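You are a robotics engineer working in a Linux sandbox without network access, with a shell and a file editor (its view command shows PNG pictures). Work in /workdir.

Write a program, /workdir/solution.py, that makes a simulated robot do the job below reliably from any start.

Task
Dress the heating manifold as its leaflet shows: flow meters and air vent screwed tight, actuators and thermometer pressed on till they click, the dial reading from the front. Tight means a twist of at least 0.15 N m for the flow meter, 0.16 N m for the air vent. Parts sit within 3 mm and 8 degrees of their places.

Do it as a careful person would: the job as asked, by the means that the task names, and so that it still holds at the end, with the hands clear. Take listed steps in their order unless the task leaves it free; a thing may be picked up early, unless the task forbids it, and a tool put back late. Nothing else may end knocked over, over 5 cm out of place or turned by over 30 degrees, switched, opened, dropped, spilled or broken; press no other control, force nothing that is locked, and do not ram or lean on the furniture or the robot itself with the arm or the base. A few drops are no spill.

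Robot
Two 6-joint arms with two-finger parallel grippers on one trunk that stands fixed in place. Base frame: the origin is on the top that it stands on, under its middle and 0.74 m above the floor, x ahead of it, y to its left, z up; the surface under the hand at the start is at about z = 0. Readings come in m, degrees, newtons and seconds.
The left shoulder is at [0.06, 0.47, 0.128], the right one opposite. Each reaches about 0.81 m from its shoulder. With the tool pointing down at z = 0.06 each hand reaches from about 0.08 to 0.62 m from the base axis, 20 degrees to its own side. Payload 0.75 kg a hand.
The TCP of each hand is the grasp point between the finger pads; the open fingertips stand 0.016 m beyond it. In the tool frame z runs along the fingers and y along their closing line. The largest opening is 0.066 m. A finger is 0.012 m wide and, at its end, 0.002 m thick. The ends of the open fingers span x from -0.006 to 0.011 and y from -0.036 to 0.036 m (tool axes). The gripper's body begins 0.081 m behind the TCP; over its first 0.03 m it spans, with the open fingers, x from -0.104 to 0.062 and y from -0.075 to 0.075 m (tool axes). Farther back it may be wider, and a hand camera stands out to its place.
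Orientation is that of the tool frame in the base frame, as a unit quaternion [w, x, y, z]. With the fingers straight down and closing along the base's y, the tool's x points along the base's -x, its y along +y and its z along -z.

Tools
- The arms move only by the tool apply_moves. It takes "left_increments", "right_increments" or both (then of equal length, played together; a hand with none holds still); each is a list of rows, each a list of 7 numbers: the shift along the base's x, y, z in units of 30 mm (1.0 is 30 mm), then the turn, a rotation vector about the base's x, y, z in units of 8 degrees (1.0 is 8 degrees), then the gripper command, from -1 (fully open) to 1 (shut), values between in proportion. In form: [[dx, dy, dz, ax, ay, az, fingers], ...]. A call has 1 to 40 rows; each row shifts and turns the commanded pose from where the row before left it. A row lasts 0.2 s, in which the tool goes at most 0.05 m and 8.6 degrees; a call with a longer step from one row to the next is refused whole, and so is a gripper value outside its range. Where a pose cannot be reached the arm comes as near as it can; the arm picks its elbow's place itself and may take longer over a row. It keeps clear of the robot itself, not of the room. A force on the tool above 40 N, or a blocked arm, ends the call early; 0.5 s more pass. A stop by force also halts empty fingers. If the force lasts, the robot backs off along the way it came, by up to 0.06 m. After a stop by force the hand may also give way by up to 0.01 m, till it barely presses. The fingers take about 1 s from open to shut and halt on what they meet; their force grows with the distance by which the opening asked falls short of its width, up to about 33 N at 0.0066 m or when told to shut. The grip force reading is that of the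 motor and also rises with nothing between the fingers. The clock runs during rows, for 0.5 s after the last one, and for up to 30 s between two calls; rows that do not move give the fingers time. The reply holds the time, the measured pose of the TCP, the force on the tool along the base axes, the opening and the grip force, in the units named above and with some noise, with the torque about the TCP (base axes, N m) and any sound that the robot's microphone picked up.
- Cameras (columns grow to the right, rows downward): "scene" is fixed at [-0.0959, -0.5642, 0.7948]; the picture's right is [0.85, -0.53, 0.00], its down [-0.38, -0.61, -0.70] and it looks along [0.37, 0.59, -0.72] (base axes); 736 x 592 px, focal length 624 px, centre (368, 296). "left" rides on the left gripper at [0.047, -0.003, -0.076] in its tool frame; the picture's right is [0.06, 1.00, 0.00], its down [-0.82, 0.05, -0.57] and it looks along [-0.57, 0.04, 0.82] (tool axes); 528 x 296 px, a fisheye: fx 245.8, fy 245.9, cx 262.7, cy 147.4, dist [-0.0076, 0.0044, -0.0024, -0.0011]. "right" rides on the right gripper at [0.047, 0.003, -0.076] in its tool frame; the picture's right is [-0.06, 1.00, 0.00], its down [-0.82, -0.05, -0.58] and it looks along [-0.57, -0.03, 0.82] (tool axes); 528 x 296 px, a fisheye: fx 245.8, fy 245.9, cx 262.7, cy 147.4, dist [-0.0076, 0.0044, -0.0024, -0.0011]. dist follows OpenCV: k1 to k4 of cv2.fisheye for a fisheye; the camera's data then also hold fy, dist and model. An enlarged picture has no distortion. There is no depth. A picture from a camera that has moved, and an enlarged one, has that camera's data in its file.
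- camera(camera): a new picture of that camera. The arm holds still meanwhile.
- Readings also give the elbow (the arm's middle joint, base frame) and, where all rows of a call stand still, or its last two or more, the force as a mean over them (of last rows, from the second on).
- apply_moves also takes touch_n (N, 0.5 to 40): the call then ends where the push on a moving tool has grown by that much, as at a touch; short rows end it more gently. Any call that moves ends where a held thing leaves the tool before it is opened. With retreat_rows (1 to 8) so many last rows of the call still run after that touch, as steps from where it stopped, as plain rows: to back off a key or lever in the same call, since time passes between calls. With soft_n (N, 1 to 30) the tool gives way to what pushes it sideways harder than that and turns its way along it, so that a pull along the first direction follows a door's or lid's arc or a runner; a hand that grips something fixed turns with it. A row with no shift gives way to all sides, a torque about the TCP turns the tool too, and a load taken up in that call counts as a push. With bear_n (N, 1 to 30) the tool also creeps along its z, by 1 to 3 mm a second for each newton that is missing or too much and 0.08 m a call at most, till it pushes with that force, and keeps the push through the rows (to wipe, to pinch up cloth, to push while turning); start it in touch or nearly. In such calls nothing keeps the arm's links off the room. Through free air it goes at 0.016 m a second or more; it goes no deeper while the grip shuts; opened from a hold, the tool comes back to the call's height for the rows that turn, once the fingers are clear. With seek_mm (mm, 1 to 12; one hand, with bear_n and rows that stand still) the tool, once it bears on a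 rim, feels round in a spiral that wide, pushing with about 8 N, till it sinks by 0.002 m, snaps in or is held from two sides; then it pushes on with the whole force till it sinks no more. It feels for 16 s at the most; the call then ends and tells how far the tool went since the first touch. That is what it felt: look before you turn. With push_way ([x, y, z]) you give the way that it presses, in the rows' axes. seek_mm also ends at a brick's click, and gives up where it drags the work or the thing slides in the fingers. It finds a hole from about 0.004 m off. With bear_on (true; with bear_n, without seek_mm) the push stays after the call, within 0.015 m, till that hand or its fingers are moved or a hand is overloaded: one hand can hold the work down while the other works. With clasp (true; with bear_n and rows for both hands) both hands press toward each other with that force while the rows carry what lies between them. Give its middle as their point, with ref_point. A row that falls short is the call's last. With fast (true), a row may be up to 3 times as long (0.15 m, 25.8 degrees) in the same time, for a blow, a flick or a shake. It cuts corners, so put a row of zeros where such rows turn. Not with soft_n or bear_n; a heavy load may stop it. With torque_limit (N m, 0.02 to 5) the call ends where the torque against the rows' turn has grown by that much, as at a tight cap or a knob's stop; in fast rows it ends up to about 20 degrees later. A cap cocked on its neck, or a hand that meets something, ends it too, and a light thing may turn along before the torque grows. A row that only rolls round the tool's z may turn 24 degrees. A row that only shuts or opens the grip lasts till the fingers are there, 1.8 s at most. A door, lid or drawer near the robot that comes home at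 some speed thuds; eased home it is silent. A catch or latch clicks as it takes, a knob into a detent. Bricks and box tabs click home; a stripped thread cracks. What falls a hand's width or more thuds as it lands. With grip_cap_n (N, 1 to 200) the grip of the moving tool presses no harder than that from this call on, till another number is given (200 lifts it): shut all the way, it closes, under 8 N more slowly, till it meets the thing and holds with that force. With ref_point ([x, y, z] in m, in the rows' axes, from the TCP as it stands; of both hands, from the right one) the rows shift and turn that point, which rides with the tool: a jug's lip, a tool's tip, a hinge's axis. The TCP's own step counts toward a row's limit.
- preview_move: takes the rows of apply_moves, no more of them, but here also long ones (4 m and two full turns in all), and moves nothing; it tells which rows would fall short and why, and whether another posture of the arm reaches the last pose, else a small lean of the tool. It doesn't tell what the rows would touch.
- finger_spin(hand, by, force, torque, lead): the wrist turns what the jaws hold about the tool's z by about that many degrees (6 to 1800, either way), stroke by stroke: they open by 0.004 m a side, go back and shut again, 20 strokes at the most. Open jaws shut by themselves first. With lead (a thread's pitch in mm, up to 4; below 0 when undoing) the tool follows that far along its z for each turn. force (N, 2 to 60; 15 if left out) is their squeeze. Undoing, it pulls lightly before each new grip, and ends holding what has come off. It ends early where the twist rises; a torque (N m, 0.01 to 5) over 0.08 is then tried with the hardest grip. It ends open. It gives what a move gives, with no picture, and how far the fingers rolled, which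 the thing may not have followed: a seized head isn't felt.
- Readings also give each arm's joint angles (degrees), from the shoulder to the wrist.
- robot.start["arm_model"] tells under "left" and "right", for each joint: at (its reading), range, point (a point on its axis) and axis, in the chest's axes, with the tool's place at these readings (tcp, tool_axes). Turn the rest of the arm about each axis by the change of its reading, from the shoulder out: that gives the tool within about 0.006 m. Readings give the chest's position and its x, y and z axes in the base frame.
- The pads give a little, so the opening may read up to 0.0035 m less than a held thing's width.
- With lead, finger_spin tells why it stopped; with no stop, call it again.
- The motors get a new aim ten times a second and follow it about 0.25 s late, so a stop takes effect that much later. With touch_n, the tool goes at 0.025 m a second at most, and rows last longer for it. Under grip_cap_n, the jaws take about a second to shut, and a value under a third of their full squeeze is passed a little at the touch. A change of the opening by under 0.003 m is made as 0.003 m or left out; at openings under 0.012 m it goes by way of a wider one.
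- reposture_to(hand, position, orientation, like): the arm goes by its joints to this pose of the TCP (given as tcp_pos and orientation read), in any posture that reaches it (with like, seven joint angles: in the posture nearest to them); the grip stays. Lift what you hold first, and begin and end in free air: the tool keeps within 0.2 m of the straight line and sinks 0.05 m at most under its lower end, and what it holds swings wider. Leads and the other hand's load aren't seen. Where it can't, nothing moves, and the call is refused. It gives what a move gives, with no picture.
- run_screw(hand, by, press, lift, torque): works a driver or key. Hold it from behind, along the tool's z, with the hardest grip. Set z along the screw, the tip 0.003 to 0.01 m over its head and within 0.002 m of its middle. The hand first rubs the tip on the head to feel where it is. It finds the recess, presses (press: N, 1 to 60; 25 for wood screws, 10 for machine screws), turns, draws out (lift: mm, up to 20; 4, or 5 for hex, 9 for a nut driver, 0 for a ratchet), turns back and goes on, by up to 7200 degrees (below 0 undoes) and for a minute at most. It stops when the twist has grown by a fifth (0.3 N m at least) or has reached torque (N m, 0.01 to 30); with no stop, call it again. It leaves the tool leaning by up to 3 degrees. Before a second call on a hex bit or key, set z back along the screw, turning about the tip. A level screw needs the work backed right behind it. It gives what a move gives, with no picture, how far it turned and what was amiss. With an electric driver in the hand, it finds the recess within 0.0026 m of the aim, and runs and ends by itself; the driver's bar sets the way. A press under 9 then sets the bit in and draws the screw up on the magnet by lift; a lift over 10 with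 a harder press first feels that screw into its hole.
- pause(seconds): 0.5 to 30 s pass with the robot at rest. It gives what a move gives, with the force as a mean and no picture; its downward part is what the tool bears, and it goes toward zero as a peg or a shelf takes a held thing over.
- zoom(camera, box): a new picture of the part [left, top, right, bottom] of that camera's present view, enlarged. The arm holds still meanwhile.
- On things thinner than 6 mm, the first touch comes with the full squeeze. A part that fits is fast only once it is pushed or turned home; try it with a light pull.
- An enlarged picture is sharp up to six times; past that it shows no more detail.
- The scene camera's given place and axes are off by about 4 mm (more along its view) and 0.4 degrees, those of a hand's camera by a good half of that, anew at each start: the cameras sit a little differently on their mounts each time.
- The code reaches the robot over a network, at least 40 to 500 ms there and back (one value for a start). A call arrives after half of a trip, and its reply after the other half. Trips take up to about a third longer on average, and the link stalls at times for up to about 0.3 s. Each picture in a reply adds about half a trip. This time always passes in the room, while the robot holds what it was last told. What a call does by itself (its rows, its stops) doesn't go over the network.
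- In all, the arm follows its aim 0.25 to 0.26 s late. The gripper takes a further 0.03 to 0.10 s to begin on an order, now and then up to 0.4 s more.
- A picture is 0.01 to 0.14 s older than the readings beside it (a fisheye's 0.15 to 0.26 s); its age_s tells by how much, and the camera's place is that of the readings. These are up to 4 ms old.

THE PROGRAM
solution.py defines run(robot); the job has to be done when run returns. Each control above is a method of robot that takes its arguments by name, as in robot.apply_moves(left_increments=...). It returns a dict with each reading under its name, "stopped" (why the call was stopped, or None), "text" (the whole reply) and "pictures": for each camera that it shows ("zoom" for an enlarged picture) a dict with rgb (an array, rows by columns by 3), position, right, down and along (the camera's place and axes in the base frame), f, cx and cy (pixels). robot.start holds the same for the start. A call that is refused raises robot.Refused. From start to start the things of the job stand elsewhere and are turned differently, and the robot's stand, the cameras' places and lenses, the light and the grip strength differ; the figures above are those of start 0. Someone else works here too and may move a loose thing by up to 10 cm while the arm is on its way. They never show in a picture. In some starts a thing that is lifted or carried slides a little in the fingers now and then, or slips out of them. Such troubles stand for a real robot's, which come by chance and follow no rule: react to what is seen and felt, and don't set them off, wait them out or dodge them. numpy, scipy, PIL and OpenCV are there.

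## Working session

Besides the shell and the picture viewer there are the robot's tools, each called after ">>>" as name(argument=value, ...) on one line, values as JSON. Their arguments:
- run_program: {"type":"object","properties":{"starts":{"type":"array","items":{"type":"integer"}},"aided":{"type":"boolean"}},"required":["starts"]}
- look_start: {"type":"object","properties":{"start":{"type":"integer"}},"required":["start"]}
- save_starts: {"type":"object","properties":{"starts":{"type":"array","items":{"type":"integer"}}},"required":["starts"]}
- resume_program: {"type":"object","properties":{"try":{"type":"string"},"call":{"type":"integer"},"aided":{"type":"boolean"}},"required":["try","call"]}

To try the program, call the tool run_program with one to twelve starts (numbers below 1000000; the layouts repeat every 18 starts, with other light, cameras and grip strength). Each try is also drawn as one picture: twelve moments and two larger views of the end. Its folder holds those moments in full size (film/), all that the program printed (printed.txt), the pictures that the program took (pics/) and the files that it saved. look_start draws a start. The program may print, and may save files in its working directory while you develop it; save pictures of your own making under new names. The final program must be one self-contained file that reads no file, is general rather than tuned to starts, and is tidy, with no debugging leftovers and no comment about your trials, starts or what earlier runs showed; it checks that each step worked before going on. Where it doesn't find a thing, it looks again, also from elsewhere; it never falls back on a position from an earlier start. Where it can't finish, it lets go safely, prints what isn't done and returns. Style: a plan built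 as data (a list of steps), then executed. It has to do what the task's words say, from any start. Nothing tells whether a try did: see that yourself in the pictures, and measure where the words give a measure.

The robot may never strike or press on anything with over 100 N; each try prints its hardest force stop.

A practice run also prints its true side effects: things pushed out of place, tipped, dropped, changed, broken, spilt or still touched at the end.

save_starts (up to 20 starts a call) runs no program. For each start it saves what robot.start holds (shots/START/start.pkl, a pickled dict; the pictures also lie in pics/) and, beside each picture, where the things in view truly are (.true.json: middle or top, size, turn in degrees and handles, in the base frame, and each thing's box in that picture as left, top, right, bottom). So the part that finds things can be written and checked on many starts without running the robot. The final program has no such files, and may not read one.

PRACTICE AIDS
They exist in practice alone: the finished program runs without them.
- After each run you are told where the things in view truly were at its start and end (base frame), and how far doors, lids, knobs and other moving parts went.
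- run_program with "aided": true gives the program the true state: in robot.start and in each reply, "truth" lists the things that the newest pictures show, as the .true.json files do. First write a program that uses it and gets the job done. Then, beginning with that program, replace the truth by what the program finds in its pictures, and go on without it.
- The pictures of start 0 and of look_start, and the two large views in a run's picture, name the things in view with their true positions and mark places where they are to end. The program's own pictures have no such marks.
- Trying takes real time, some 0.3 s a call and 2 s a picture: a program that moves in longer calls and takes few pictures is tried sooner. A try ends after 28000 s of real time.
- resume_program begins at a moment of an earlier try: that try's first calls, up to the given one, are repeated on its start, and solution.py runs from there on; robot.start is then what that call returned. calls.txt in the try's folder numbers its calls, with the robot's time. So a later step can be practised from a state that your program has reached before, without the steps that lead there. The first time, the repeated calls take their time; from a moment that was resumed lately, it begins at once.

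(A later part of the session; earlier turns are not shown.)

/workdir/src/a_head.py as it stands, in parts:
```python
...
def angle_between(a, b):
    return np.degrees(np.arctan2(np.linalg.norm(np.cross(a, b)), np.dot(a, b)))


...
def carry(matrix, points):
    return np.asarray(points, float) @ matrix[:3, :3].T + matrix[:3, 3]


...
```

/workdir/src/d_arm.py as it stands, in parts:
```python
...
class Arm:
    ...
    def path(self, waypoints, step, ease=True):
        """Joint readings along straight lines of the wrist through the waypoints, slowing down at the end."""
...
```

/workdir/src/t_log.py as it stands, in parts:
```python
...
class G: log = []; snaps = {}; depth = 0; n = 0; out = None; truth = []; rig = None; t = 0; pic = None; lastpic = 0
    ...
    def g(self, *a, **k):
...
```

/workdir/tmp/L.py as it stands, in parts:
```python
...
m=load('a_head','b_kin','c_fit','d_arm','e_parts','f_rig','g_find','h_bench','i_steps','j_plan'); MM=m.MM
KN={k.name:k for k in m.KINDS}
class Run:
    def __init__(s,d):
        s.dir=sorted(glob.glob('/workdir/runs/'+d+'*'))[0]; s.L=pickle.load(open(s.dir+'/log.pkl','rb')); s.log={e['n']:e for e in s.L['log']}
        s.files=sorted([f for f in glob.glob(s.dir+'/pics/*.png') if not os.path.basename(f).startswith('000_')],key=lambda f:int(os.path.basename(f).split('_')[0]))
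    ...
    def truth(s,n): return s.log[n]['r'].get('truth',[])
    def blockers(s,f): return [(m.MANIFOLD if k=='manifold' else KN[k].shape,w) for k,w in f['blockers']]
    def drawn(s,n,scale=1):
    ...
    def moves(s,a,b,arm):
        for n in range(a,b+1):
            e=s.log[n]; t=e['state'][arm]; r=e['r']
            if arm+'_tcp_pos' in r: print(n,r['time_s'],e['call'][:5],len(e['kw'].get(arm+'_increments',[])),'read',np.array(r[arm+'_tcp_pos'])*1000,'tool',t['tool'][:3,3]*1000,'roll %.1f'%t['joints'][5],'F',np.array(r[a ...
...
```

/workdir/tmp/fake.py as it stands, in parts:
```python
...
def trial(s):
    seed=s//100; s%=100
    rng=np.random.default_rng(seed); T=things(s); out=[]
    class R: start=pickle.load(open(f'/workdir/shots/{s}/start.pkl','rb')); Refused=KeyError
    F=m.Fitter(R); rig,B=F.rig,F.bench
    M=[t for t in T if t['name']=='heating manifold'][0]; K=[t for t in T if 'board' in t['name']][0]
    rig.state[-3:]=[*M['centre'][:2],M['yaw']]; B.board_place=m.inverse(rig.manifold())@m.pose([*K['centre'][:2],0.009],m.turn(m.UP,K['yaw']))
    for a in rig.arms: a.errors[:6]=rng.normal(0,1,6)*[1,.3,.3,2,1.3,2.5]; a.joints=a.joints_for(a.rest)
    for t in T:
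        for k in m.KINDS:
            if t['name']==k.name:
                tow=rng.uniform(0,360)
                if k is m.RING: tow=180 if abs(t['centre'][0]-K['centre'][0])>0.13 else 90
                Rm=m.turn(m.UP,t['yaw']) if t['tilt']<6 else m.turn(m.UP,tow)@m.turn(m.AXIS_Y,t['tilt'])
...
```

View /workdir/tmp/o.png

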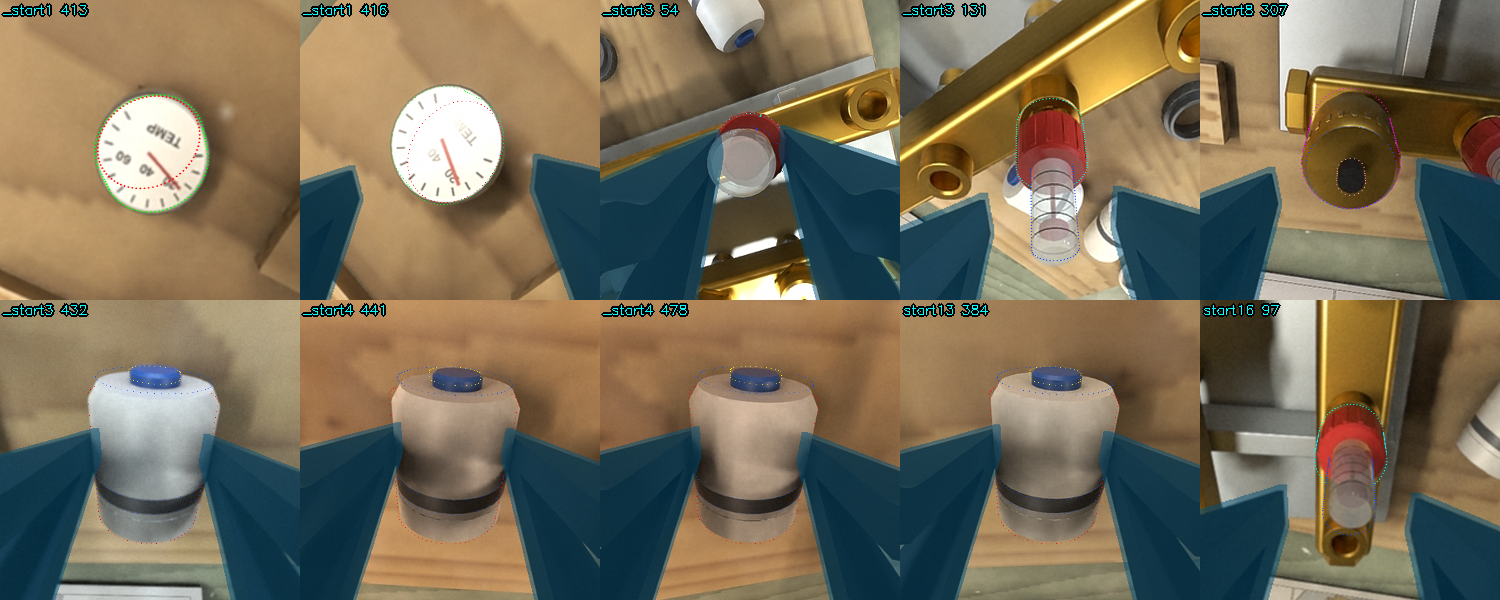

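```bash
cd /workdir/tmp; python3 - <<'E'
from L import *
R=Run('027_start0'); R.moves(224,234,'right')
R=Run('027_start7'); R.moves(58,65,'right')
E
cat > slides.py <<'E'
from L import *
for d in sorted(glob.glob('/workdir/runs/'+sys.argv[1]+'_*')):
    R=Run(os.path.basename(d)+('' if d[-2:]!='t1' else '/../'+os.path.basename(d))); out=[]; prev=None; first=True
    for n,e in R.log.items():
        for f in e.get('fits',[]):
            if 'args' not in f: continue
            if len(f['args'])<3: first=True; continue
            if not first: continue
            first=False; K=KN[f['kind']]; g=f['guesses'][0]; c=m.carry(g,m.UP*K.height/2); ts=[t for t in R.truth(n) if t['name']==K.name]
            if not ts: continue
            t=min(ts,key=lambda t:np.linalg.norm(c-t['centre'])); M=[q for q in R.truth(n) if q['name']=='heating manifold']
            off=np.array([*(e['manifold'][:2,3]-M[0]['centre'][:2]),0]) if M and c[2]>0.1 else np.array([np.nan]*3)
            dv=(t['centre']+off-c)*1000; out.append(f"{K.name[:2]}{n}:{np.hypot(*dv[:2]):.0f}/{(t['centre'][2]-c[2])*1000:.0f}/{t['tilt']-m.angle_between(g[:3,2],m.UP):.0f}".replace('nan','-'))
    print(os.path.basename(d)[9:],' '.join(out))
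E
python3 slides.py 027
```

```text
225 501.4 apply 6 read [436.7  11.6 156.3] tool [436.6  14.2 154.2] roll -3.9 F [2.9 4.6 5.1] tw 0.02 w 33.0 
226 502.6 apply 3 read [438.1  13.3 159.6] tool [438.   15.9 157.5] roll -4.0 F [-13.2 -16.   -6.4] tw 0.01 w 33.0 
227 504.0 apply 4 read [438.1  13.3 159.5] tool [438.   15.9 157.4] roll -4.0 F [ -8.8 -11.6  -4.1] tw 0.05 w 33.0 
228 505.1 apply 3 read [438.1  13.4 159.5] tool [438.   16.  157.4] roll -4.0 F [ -8.4 -11.1  -4.2] tw -0.00 w 33.0 
229 506.3 apply 3 read [438.2  13.4 159.4] tool [438.1  16.  157.3] roll -4.0 F [-9.  -9.6 -3.6] tw 0.03 w 33.0 
230 508.5 apply 8 read [437.3  11.7 152.5] tool [437.2  14.3 150.4] roll -4.0 F [10.5 11.  15.3] tw -0.05 w 33.0 
231 525.2 apply 4 read [438.3  13.4 147.1] tool [438.1  16.  145.1] roll -3.7 F [ 1.8  1.7 10. ] tw 0.02 w 32.6 
232 526.0 repos 0 read [438.2  13.3 147.2] tool [438.   15.9 145.2] roll -3.7 F [ 3.3  2.6 -0.1] tw -0.01 w 32.6 
233 527.2 apply 3 read [438.2  13.4 147.2] tool [438.   16.  145.1] roll -3.8 F [-1.  -0.7  1.3] tw -0.00 w 32.6 
234 528.4 apply 2 read [438.8  13.  147.2] tool [438.6  15.6 145.1] roll -4.5 F [0.3 0.9 2.9] tw 0.04 w 42.5 
58 147.0 apply 5 read [400.1  22.1 140.8] tool [397.3  30.8 140.8] roll -5.2 F [-10.1 -13.7  -2.1] tw -0.01 w 24.4 
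59 148.2 apply 3 read [401.   23.1 144.2] tool [398.2  31.9 144.2] roll -5.0 F [4.5 6.  4.4] tw 0.01 w 24.4 
60 149.4 apply 3 read [401.3  21.9 144.1] tool [398.5  30.7 144.2] roll -5.3 F [19.  26.1  5.3] tw -0.03 w 24.4 
61 150.6 apply 3 read [400.7  23.3 145.8] tool [397.9  32.1 145.9] roll -5.3 F [-12.6 -18.1  -6.3] tw 0.03 w 24.4 
62 151.7 apply 3 read [400.8  23.3 145.6] tool [398.   32.  145.6] roll -4.9 F [-12.3 -17.3  -4.9] tw 0.04 w 24.4 
63 153.7 apply 7 read [401.3  21.1 135.6] tool [398.5  29.9 135.7] roll -5.4 F [ 9.3 11.9 16.1] tw 0.01 w 24.4 
64 154.8 apply 3 read [401.3  21.  135.6] tool [398.5  29.8 135.7] roll -5.2 F [11.6 13.6  5.6] tw 0.05 w 24.4 
65 156.0 apply 2 read [400.4  20.2 131.5] tool [397.6  29.  131.6] roll -5.1 F [10.5 13.6  3. ] tw -0.01 w 34.4 
0 fl52:1/0/0 fl107:0/0/-0 fl163:0/-0/-1 ai222:1/1/1 ad373:1/1/-0 ad396:1/-0/1 ad424:1/0/-0 ac447:1/0/2 ac468:0/0/1 ac491:-/3/1 ac513:2/-0/-0
1 fl49:2/1/0 fl101:2/1/-0 fl156:1/1/1 ai204:2/-1/0 ad255:2/-1/1 ad280:2/-1/0 ad306:2/-0/-0 ac327:2/-0/-1 ac353:2/-0/-1 ac378:-/3/0 ac398:1/-1/1
10 fl64:1/-0/-1 fl116:1/1/1 fl161:1/1/1 ai210:1/-1/-0 ad270:1/-0/1 ad295:1/-0/-0 ad322:0/-0/1 ac356:-/1/1 ac379:2/1/1 ac408:-/-4/-0 ac446:-/0/2 ac468:1/1/0 ac498:1/-0/1
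13 fl55:1/-0/-1 fl105:1/1/1 fl159:1/-0/1 ai211:1/-0/-0 ad269:0/-0/1 ad291:0/0/-0 ad313:1/1/1 ac341:-/-1/0 ac359:1/1/-1 ac384:-/-2/-0 ac406:-/-1/1 ac422:1/-1/-0 ac447:-/1/1 ac466:2/-0/-0
16 fl52:3/1/-1 fl112:1/-0/-1 fl137:2/11/-0 fl162:2/1/-0 ai333:2/-0/-0 ad449:1/0/0 ad482:0/2/2 ad503:1/1/1 ac523:0/1/2
17 fl94:1/0/0 fl154:1/1/1 fl255:1/1/-0 ai307:0/-1/-0 ad364:0/-1/-0 ad408:1/-1/-0 ad477:1/0/-2 ac499:-/-3/0 ac524:-/2/1 ac546:2/-0/-1 ac572:-/2/1 ac590:1/-0/-0
3 fl54:1/-1/2 fl74:1/-1/1 fl100:2/-2/-0 fl121:2/1/-0 fl189:1/2/-1 ai257:0/-1/-1 ad312:1/1/1 ad335:1/1/1 ad358:1/1/1 ac384:-/1/1 ac407:1/-0/1 ac432:-/0/0 ac460:-/-2/1
4 fl54:1/-1/2 fl108:1/0/0 fl210:0/0/0 ai264:1/-2/-0 ad326:0/0/-0 ad356:1/-0/-1 ad385:1/-1/2 ac413:1/-1/1 ac441:-/-3/0 ac478:-/-3/-0 ac501:-/-3/-0 ac524:-/-6/2 ac546:-/-1/-0 ac569:1/-1/0
5 fl61:2/-2/-1 fl113:1/-0/1 fl179:0/1/1 ai224:0/-1/-0 ad276:2/-0/2 ad305:2/-0/3 ad330:0/0/-0 ac352:2/-0/2 ac378:1/1/-2 ac421:-/1/1 ac441:1/-2/-1
6 fl66:1/0/0 fl148:0/0/-1 fl204:1/0/1 ai274:1/0/0 ad393:1/-0/1 ad416:1/0/-0 ad437:0/1/2 ac463:1/0/2 ac500:1/1/1 di585:0/-1/1
7 fl55:1/3/-1 fl80:0/0/1 fl177:0/-1/-1 ai439:2/-1/-0 ad496:1/-1/-0 ad522:1/-0/1 ad550:2/-0/-0 ac602:0/1/-1
8 fl55:1/1/-0 fl119:1/2/-1 fl205:0/1/-1 ai263:0/-1/-0 ad382:2/-1/-0 ad407:1/-0/-0 ad432:1/-0/1 ac455:2/-0/-1 ac483:1/-1/-0 ac511:0/-0/1
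```

```bash
cd /workdir && cat build.sh && wc -l src/*.py && cat src/a_head.py src/c_fit.py
```

```text
#!/bin/bash
cd /workdir; cat src/[a-s]_*.py $(for t in "$@"; do echo src/$t.py; done) > solution.py; python3 -m py_compile solution.py
   68 src/a_head.py
   35 src/b_kin.py
  317 src/c_fit.py
  201 src/d_arm.py
  150 src/e_parts.py
  128 src/f_rig.py
  151 src/g_find.py
  177 src/h_bench.py
  415 src/i_steps.py
   70 src/j_plan.py
  131 src/t_log.py
 1843 total
"""Dress the floor heating manifold as its leaflet shows."""
from copy import copy
from dataclasses import dataclass, field
from functools import lru_cache
from itertools import groupby, product

import cv2
import numpy as np
from scipy.spatial.transform import Rotation

MM = 0.001
UP = np.array([0.0, 0.0, 1.0])


# ---------------------------------------------------------------- geometry

def unit(v):
    v = np.asarray(v, float)
    return v / (np.linalg.norm(v, axis=-1, keepdims=True) + 1e-12)


def turn(axis, degrees):
    return Rotation.from_rotvec(unit(axis) * np.radians(degrees)).as_matrix()


def turn_vector(rotation):
    return Rotation.from_matrix(rotation).as_rotvec(degrees=True)


def turn_between(a, b):
    """The shortest rotation that takes direction a to direction b."""
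    return turn(np.cross(a, b), angle_between(a, b))


def angle_between(a, b):
    return np.degrees(np.arctan2(np.linalg.norm(np.cross(a, b)), np.dot(a, b)))


def heading(v):
    return np.degrees(np.arctan2(v[1], v[0]))


def wrap(degrees):
    return (degrees + 180.0) % 360.0 - 180.0


def pose(position=(0, 0, 0), rotation=np.eye(3)):
    matrix = np.eye(4)
    matrix[:3, :3], matrix[:3, 3] = rotation, position
    return matrix


def inverse(matrix):
    return pose(-matrix[:3, :3].T @ matrix[:3, 3], matrix[:3, :3].T)


def carry(matrix, points):
    return np.asarray(points, float) @ matrix[:3, :3].T + matrix[:3, 3]


def shifted(matrix, shift):
    return pose(matrix[:3, 3] + shift, matrix[:3, :3])


def turned(matrix, rotation, about):
    return pose(about + rotation @ (matrix[:3, 3] - about), rotation @ matrix[:3, :3])


# ---------------------------------------------------------------- pictures and edge fitting

BRASS, RED, BLUE, STEEL, DARK, GREY, WHITE, ANY = range(8)


class View:
    """A picture, its camera, and one map for each colour cue."""

    def __init__(self, picture):
        self.rgb = np.asarray(picture["rgb"])
        self.height, self.width = self.rgb.shape[:2]
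        self.f, self.centre = float(picture["f"]), np.array([picture["cx"], picture["cy"]]) - 0.5
        self.fisheye = picture.get("model") == "fisheye"
        self.dist = np.asarray(picture.get("dist", np.zeros(4)), float)
        axes = np.column_stack([picture["right"], picture["down"], picture["along"]])
        self.pose = pose(picture["position"], Rotation.from_matrix(axes).as_matrix())
        self.hidden, self.leniency = np.zeros((self.height, self.width), bool), 0.0
        self.colour = cv2.GaussianBlur(self.rgb.astype(np.float32), (0, 0), 0.7)
        r, g, b = cv2.split(self.colour)
        light = np.log(0.3 * r + 0.55 * g + 0.15 * b + 20)
        cool = (b - 0.5 * (r + g)) / (b + 0.5 * (r + g) + 20)
        self.cues = np.stack([
            (g - b) / (g + b + 20) / 0.35, (r - g) / (r + g + 20) / 0.35, (b - r) / (b + r + 20) / 0.35,
            cool / 0.15, -light / 0.6, cool / 0.15 - light / 0.9, np.log(b + 20) / 0.45, light / 0.45])

    def bend(self, theta):
        return theta * (1 + sum(k * theta ** (2 * i + 2) for i, k in enumerate(self.dist)))

    def pixel(self, points):
        """Pixels of points given in the camera's frame."""
        points = np.asarray(points, float)
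        flat, depth = points[..., :2], points[..., 2:]
        if not self.fisheye:
            return self.centre + self.f * flat / np.maximum(depth, 1e-4)
        theta = np.minimum(np.arctan2(np.linalg.norm(flat, axis=-1, keepdims=True), depth), 1.45)
        return self.centre + self.f * self.bend(theta) * unit(flat)

    def ray(self, pixels):
        """Unit rays in the camera's frame."""
        flat = (np.asarray(pixels, float) - self.centre) / self.f
        if not self.fisheye:
            return unit(np.concatenate([flat, np.ones_like(flat[..., :1])], -1))
        bent = theta = np.linalg.norm(flat, axis=-1, keepdims=True)
        for _ in range(5):
            theta = theta + bent - self.bend(np.minimum(theta, 1.45))
        return np.concatenate([np.sin(theta) * unit(flat), np.cos(theta)], -1)

    def shows(self, pixels, margin=3):
        u, v = np.moveaxis(np.rint(pixels).astype(int), -1, 0)
        inside = (u >= margin) & (u < self.width - margin) & (v >= margin) & (v < self.height - margin)
        return inside & ~self.hidden[np.clip(v, 0, self.height - 1), np.clip(u, 0, self.width - 1)]

    def read(self, cues, pixels):
        """Each row of pixels, read from the map of that row's cue."""
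        spots = np.clip(pixels, 0, [self.width - 1, self.height - 1]).astype(np.float32)
        spots[..., 1] += (cues * self.height)[:, None]
        return cv2.remap(self.cues.reshape(-1, self.width), spots, None, cv2.INTER_LINEAR)

    def contrast(self, cues, inner, outer, unsigned=1.0):
        """How far rows of pixels exceed others in their cue, or else differ in brightness; all are means of lists."""
        def step(maps):
            return np.mean([self.read(maps, a) - self.read(maps, b) for a, b in zip(inner, outer)], 0)

        own = step(cues)
        own = np.where((cues == ANY)[:, None], unsigned * np.abs(own), np.maximum(own, 0))
        return np.maximum(own, self.leniency * unsigned * np.abs(step(0 * cues + ANY))) if self.leniency else own

    def lenient(self):
        """The view for things with no telling background: any edge counts, though less than one of the right cue."""
        view = copy(self)
        view.leniency = 0.6
        return view


@dataclass
class Outline:
    """Points on a shape's visible edges, with the edges' directions, outward normals and colour cues."""
    points: np.ndarray
    along: np.ndarray
    out: np.ndarray
    cues: np.ndarray

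    def only(self, keep):
        return Outline(self.points[keep], self.along[keep], self.out[keep], self.cues[keep])

    def in_picture(self, view, placed):
        """Pixels and outward normals in a view, with the shape placed in the camera's frame."""
        spot = view.pixel(carry(placed, self.points))
        along = unit(view.pixel(carry(placed, self.points + 1e-4 * self.along)) - spot)
        normal = along[:, ::-1] * [1, -1]
        out = view.pixel(carry(placed, self.points + 1e-4 * self.out)) - spot
        return spot, normal * np.where(np.sum(normal * out, 1) < 0, -1, 1)[:, None]


class Shape:
    """A thing made of cylinders and boxes (given in mm), which knows its edges as seen from anywhere."""

    def __init__(self, spacing=2.0, bore=0.0):
        self.spacing, self.bore, self.rods, self.rims, self.solids = spacing, bore * MM, [], [], []

    def rod(self, start, end, radius, cue, sparse=1.0, corner=(0, 0, 0)):
        """The two flanks of a round bar; as a box's edge it only outlines on the side of its corner."""
        count = max(2, round(np.linalg.norm(np.subtract(end, start)) / (self.spacing * sparse)))
        steps = (np.arange(count)[:, None] + 0.5) / count
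        points = np.asarray(start) + steps * np.subtract(end, start)
        self.rods += [[*p * MM, *unit(np.subtract(end, start)), radius * MM, cue, *corner] for p in points]

    def rim(self, xy, z, radius, cue, side=0, inward=False):
        """A level circle; side +1 or -1 keeps the part that outlines a top or a bottom, 0 all of it."""
        count = max(10, round(2 * np.pi * radius / self.spacing))
        for a in np.arange(count) * 2 * np.pi / count:
            c, s = np.cos(a), np.sin(a)
            self.rims.append([(xy[0] + radius * c) * MM, (xy[1] + radius * s) * MM, z * MM, c, s,
                              cue, side, -1 if inward else 1])

    def cylinder(self, xy, z0, z1, radius, cue=None):
        self.solids.append(np.array([*xy, (z0 + z1) / 2, radius, 0, (z1 - z0) / 2]) * MM)
        if cue is not None:
            self.rod((*xy, z0), (*xy, z1), radius, cue)

    def drum(self, z0, z1, radius, cue):
        """A cylinder on the z axis with its whole outline."""
        self.cylinder((0, 0), z0, z1, radius, cue)
        self.rim((0, 0), z0, radius, cue, -1)
        self.rim((0, 0), z1, radius, cue, 1)

    def box(self, middle, size, cue=None, rounding=0.0, sparse=1.0):
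        middle, half = np.asarray(middle, float), np.asarray(size, float) / 2
        self.solids.append(np.array([*middle, *(half - 0.3 * rounding)]) * MM)
        for axis in range(3) if cue is not None else ():
            for a, b in ((1, 1), (1, -1), (-1, 1), (-1, -1)):
                start, end = (np.roll([way, a, b], axis) * (half - rounding) for way in (-1, 1))
                if half[axis] - rounding > 2:
                    self.rod(middle + start, middle + end, rounding, cue, sparse, np.roll([0, a, b], axis))

    def hides(self, eye, points):
        """Whether a solid lies between the eye and each point."""
        solids = np.array(self.solids)[:, None]
        start, half = eye - solids[..., :3], np.maximum(solids[..., 3:] - 0.2 * MM, 0)
        ray = np.where(np.abs(points - eye) < 1e-9, 1e-9, points - eye)[None]
        a, b = (-half - start) / ray, (half - start) / ray
        enter, leave = np.minimum(a, b), np.maximum(a, b)
        flat = np.sum(ray[..., :2] ** 2, -1)
        closest = -np.sum(start[..., :2] * ray[..., :2], -1) / flat
        chord = closest ** 2 - (np.sum(start[..., :2] ** 2, -1) - half[..., 0] ** 2) / flat
        chord = np.sign(chord) * np.sqrt(np.abs(chord))
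        is_round = solids[..., 4] == 0
        first = np.maximum(np.where(is_round, closest - chord, enter[..., :2].max(-1)), enter[..., 2])
        last = np.minimum(np.where(is_round, closest + chord, leave[..., :2].min(-1)), leave[..., 2])
        hit = (first < last) & (first < 1) & (last > 0)
        if self.bore:
            ends = (np.linalg.norm(eye[:2] + np.clip(at, 0, 1)[..., None] * ray[..., :2], axis=-1) for at in (first, last))
            hit &= np.maximum(*ends) > self.bore + 0.2 * MM
        return hit.any(0)

    def within(self, points, margin):
        """Which points lie within a margin of the box round all the solids."""
        solids = np.array(self.solids)
        half = np.where(solids[:, 3:] == 0, solids[:, 3:4], solids[:, 3:]) + margin
        return ((points > (solids[:, :3] - half).min(0)) & (points < (solids[:, :3] + half).max(0))).all(1)

    def distance(self, points):
        """How far each point lies outside the solids."""
        solids = np.array(self.solids)[:, None]
        offset = np.abs(points - solids[..., :3])
        is_round = solids[..., 4] == 0
        gaps = np.stack([np.where(is_round, np.hypot(offset[..., 0], offset[..., 1]), offset[..., 0]) - solids[..., 3],
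                         np.where(is_round, -1.0, offset[..., 1] - solids[..., 4]), offset[..., 2] - solids[..., 5]])
        return (np.linalg.norm(np.maximum(gaps, 0), axis=0) + np.minimum(gaps.max(0), 0)).min(0)

    def edges(self, eye):
        """All candidate edge points, and which of them show from the eye."""
        rods, rims = np.array(self.rods).reshape(-1, 11), np.array(self.rims).reshape(-1, 8)
        along, radius = rods[:, 3:6], rods[:, 6:7]
        sight = eye - rods[:, :3]
        sight = sight - along * np.sum(sight * along, 1, keepdims=True)
        share = np.minimum(radius / np.linalg.norm(sight, axis=1, keepdims=True), 1)
        outs = [share * unit(sight) + way * np.sqrt(1 - share ** 2) * np.cross(along, unit(sight))
                for way in (1, -1)]
        radial = np.column_stack([rims[:, 3:5], np.zeros(len(rims))])
        sight = unit(eye - rims[:, :3])
        facing = np.sum(sight * radial, 1) > 0
        outlines = (rims[:, 6] == 0) | (facing != (rims[:, 6] * sight[:, 2] > 0))
        outline = Outline(
            np.vstack([rods[:, :3] + radius * outs[0], rods[:, :3] + radius * outs[1], rims[:, :3]]),
            np.vstack([along, along, np.cross(UP, radial)]), np.vstack([*outs, radial * rims[:, 7:]]),
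            np.concatenate([rods[:, 7], rods[:, 7], rims[:, 5]]).astype(int))
        beside = np.vstack([*outs, np.zeros_like(radial)]) * 0.6 * MM
        shown = np.concatenate([(out * rods[:, 8:] >= 0).all(1) for out in outs] + [outlines])
        return outline, shown & ~self.hides(eye, outline.points + beside)

    def outline(self, view, placed, blockers=()):
        """The edges that a view shows; blockers are (shape, pose) pairs in the camera's frame."""
        outline, shown = self.edges(inverse(placed)[:3, 3])
        points = carry(placed, outline.points)
        shown &= (points[:, 2] > 0.01) & view.shows(view.pixel(points))
        for shape, where in blockers:
            shown &= ~shape.hides(inverse(where)[:3, 3], carry(inverse(where), points))
        return outline.only(shown)


def edge_strength(view, cues, spots, normals, offsets, width=1.0):
    """How well each point, moved along its normal by each offset, lies on an edge of its cue (0 to 1)."""
    line = spots[:, None] + offsets[None, :, None] * normals[:, None]
    across, along = width * normals[:, None], normals[:, None, ::-1] * [1, -1]
    step = view.contrast(cues, *([line + side * across + k * along for k in (-1.5, 0, 1.5)] for side in (-1, 1)))
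    return step / (step + 0.4)


def centre_on_edges(view, spots, normals):
    """Move points to where the colour itself changes fastest; the cues put an edge toward its darker side."""
    offsets = np.arange(-2.5, 2.6, 0.5)
    line = (spots[:, None] + offsets[None, :, None] * normals[:, None]).astype(np.float32)
    colours = cv2.remap(view.colour, line, None, cv2.INTER_LINEAR, borderMode=cv2.BORDER_REPLICATE)
    change = np.sum((colours[:, 2:] - colours[:, :-2]) ** 2, -1)
    weights = change ** 2 * np.exp(-0.5 * (offsets[1:-1] / 1.5) ** 2) + 1e-6
    return spots + normals * (weights @ offsets[1:-1] / weights.sum(1))[:, None]


def match_edges(view, outline, placed, reach):
    """For each outline point the nearest good edge: its pixel, normal and weight."""
    spots, normals = outline.in_picture(view, placed)
    pitch = max(0.5, reach / 8)
    offsets = np.arange(-np.ceil(2.2 * reach / pitch) - 1, np.ceil(2.2 * reach / pitch) + 1.5) * pitch
    strength = edge_strength(view, outline.cues, spots, normals, offsets, max(1.0, pitch))
    before, here, after = strength[:, :-2], strength[:, 1:-1], strength[:, 2:]
    merit = np.where((here >= before) & (here > after), here, 0) * np.exp(-0.5 * (offsets[1:-1] / reach) ** 2)
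    best = (np.arange(len(spots)), merit.argmax(1))
    curve = np.minimum(before[best] - 2 * here[best] + after[best], -1e-6)
    offset = offsets[1:-1][best[1]] + pitch * np.clip(0.5 * (before[best] - after[best]) / curve, -0.5, 0.5)
    found = spots + offset[:, None] * normals
    if reach <= 2:
        found = centre_on_edges(view, found, normals)
    return found, normals, np.where((merit[best] > 0) & view.shows(found), here[best] ** 2, 0)


@dataclass
class Fit:
    """A shape's pose in a camera's frame, the share of its edges that were found, and their number."""
    placed: np.ndarray
    support: float = 0.0
    count: int = 0
    information: np.ndarray = field(default_factory=lambda: np.zeros((6, 6)))


def nudge(placed, step):
    return placed @ pose(step[:3], Rotation.from_rotvec(step[3:]).as_matrix())


def difference(placed, other):
    """The step that nudges placed onto other."""
    relative = inverse(placed) @ other
    return np.concatenate([relative[:3, 3], Rotation.from_matrix(relative[:3, :3]).as_rotvec()])


def fit_shape(view, shape, placed, prior, reaches=(6, 4, 3, 2, 1.5, 1.2), blockers=()):
    """Move a shape onto the picture's edges. prior(pose) gives residuals, in standard deviations."""
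    basis = np.eye(6) * 1e-5
    for reach in reaches:
        outline = shape.outline(view, placed, blockers)
        if len(outline.cues) < 12:
            return Fit(placed)
        found, normals, weights = match_edges(view, outline, placed, reach)

        def residuals(at):
            return np.concatenate([np.sum((view.pixel(carry(at, outline.points)) - found) * normals, 1), prior(at)])

        base = residuals(placed)
        slopes = np.column_stack([(residuals(nudge(placed, d)) - base) / 1e-5 for d in basis])
        step, count = np.zeros(6), len(weights)
        for _ in range(5):
            miss = (base + slopes @ step)[:count]
            trust = np.ones(len(base))
            trust[:count] = weights / (1 + (miss / (0.5 * reach)) ** 2) / max(1.0, 0.5 * reach) ** 2
            information = slopes.T @ (trust[:, None] * slopes)
            step = -np.linalg.solve(information + np.eye(6), slopes.T @ (trust * base))
        placed = nudge(placed, step)
    near = np.abs((base + slopes @ step)[:count]) < max(1.2, reach)
    return Fit(placed, float(np.mean(near & (weights > 0.04))), count, information)


def best_shifts(view, outline, placed, span, pitch, keep=1):
    """Slide an outline over the picture; gives (score, pixel shift) for the best few places."""
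    spots, normals = outline.in_picture(view, placed)
    grid = np.arange(-np.ceil(span / pitch), np.ceil(span / pitch) + 1) * pitch
    shifts = np.stack(np.meshgrid(grid, grid), -1).reshape(-1, 2)
    moved, across = spots[:, None] + shifts[None], max(1.0, pitch) * normals[:, None]
    step = view.contrast(outline.cues, [moved - across], [moved + across], 0.5)
    shown = view.shows(moved)
    scores = (np.sum(shown * step / (step + 0.4), 0) / (0.7 * shown.sum(0) + 0.3 * len(spots))).astype(np.float32)
    square = scores.reshape(len(grid), -1)
    peaks = np.flatnonzero(square >= cv2.dilate(square, np.ones((5, 5), np.uint8)))
    return [(scores[i], shifts[i]) for i in peaks[np.argsort(-scores[peaks])][:keep]]


def best_starts(view, shape, guesses, span, blockers, pitch):
    """(guess, start) pairs, best first: each guessed pose swung by up to span pixels to where it matches well."""
    starts = []
    for guess in guesses:
        outline = shape.outline(view, guess, blockers)
        if len(outline.cues) < 12:
            continue
        outline = outline.only(np.unique(np.linspace(0, len(outline.cues) - 1, 240).astype(int)))
        middle = np.median(view.pixel(carry(guess, outline.points)), 0)
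        for score, shift in best_shifts(view, outline, guess, span, pitch, keep=2):
            swing = turn_between(view.ray(middle), view.ray(middle + shift))
            starts.append((score, guess, turned(guess, swing, np.zeros(3))))
    return [start[1:] for start in sorted(starts, key=lambda start: -start[0])]


def search_shape(view, shape, guesses, span, prior, blockers=(), pitch=3.0, tries=3):
    """The best fit of a shape within span pixels of any of the guessed poses."""
    starts = best_starts(view, shape, guesses, span, blockers, pitch)[:tries]
    fits = [fit_shape(view, shape, placed, prior, blockers=blockers) for _, placed in starts]
    return max(fits, key=lambda fit: fit.support * fit.count ** 0.25, default=Fit(guesses[0]))
```

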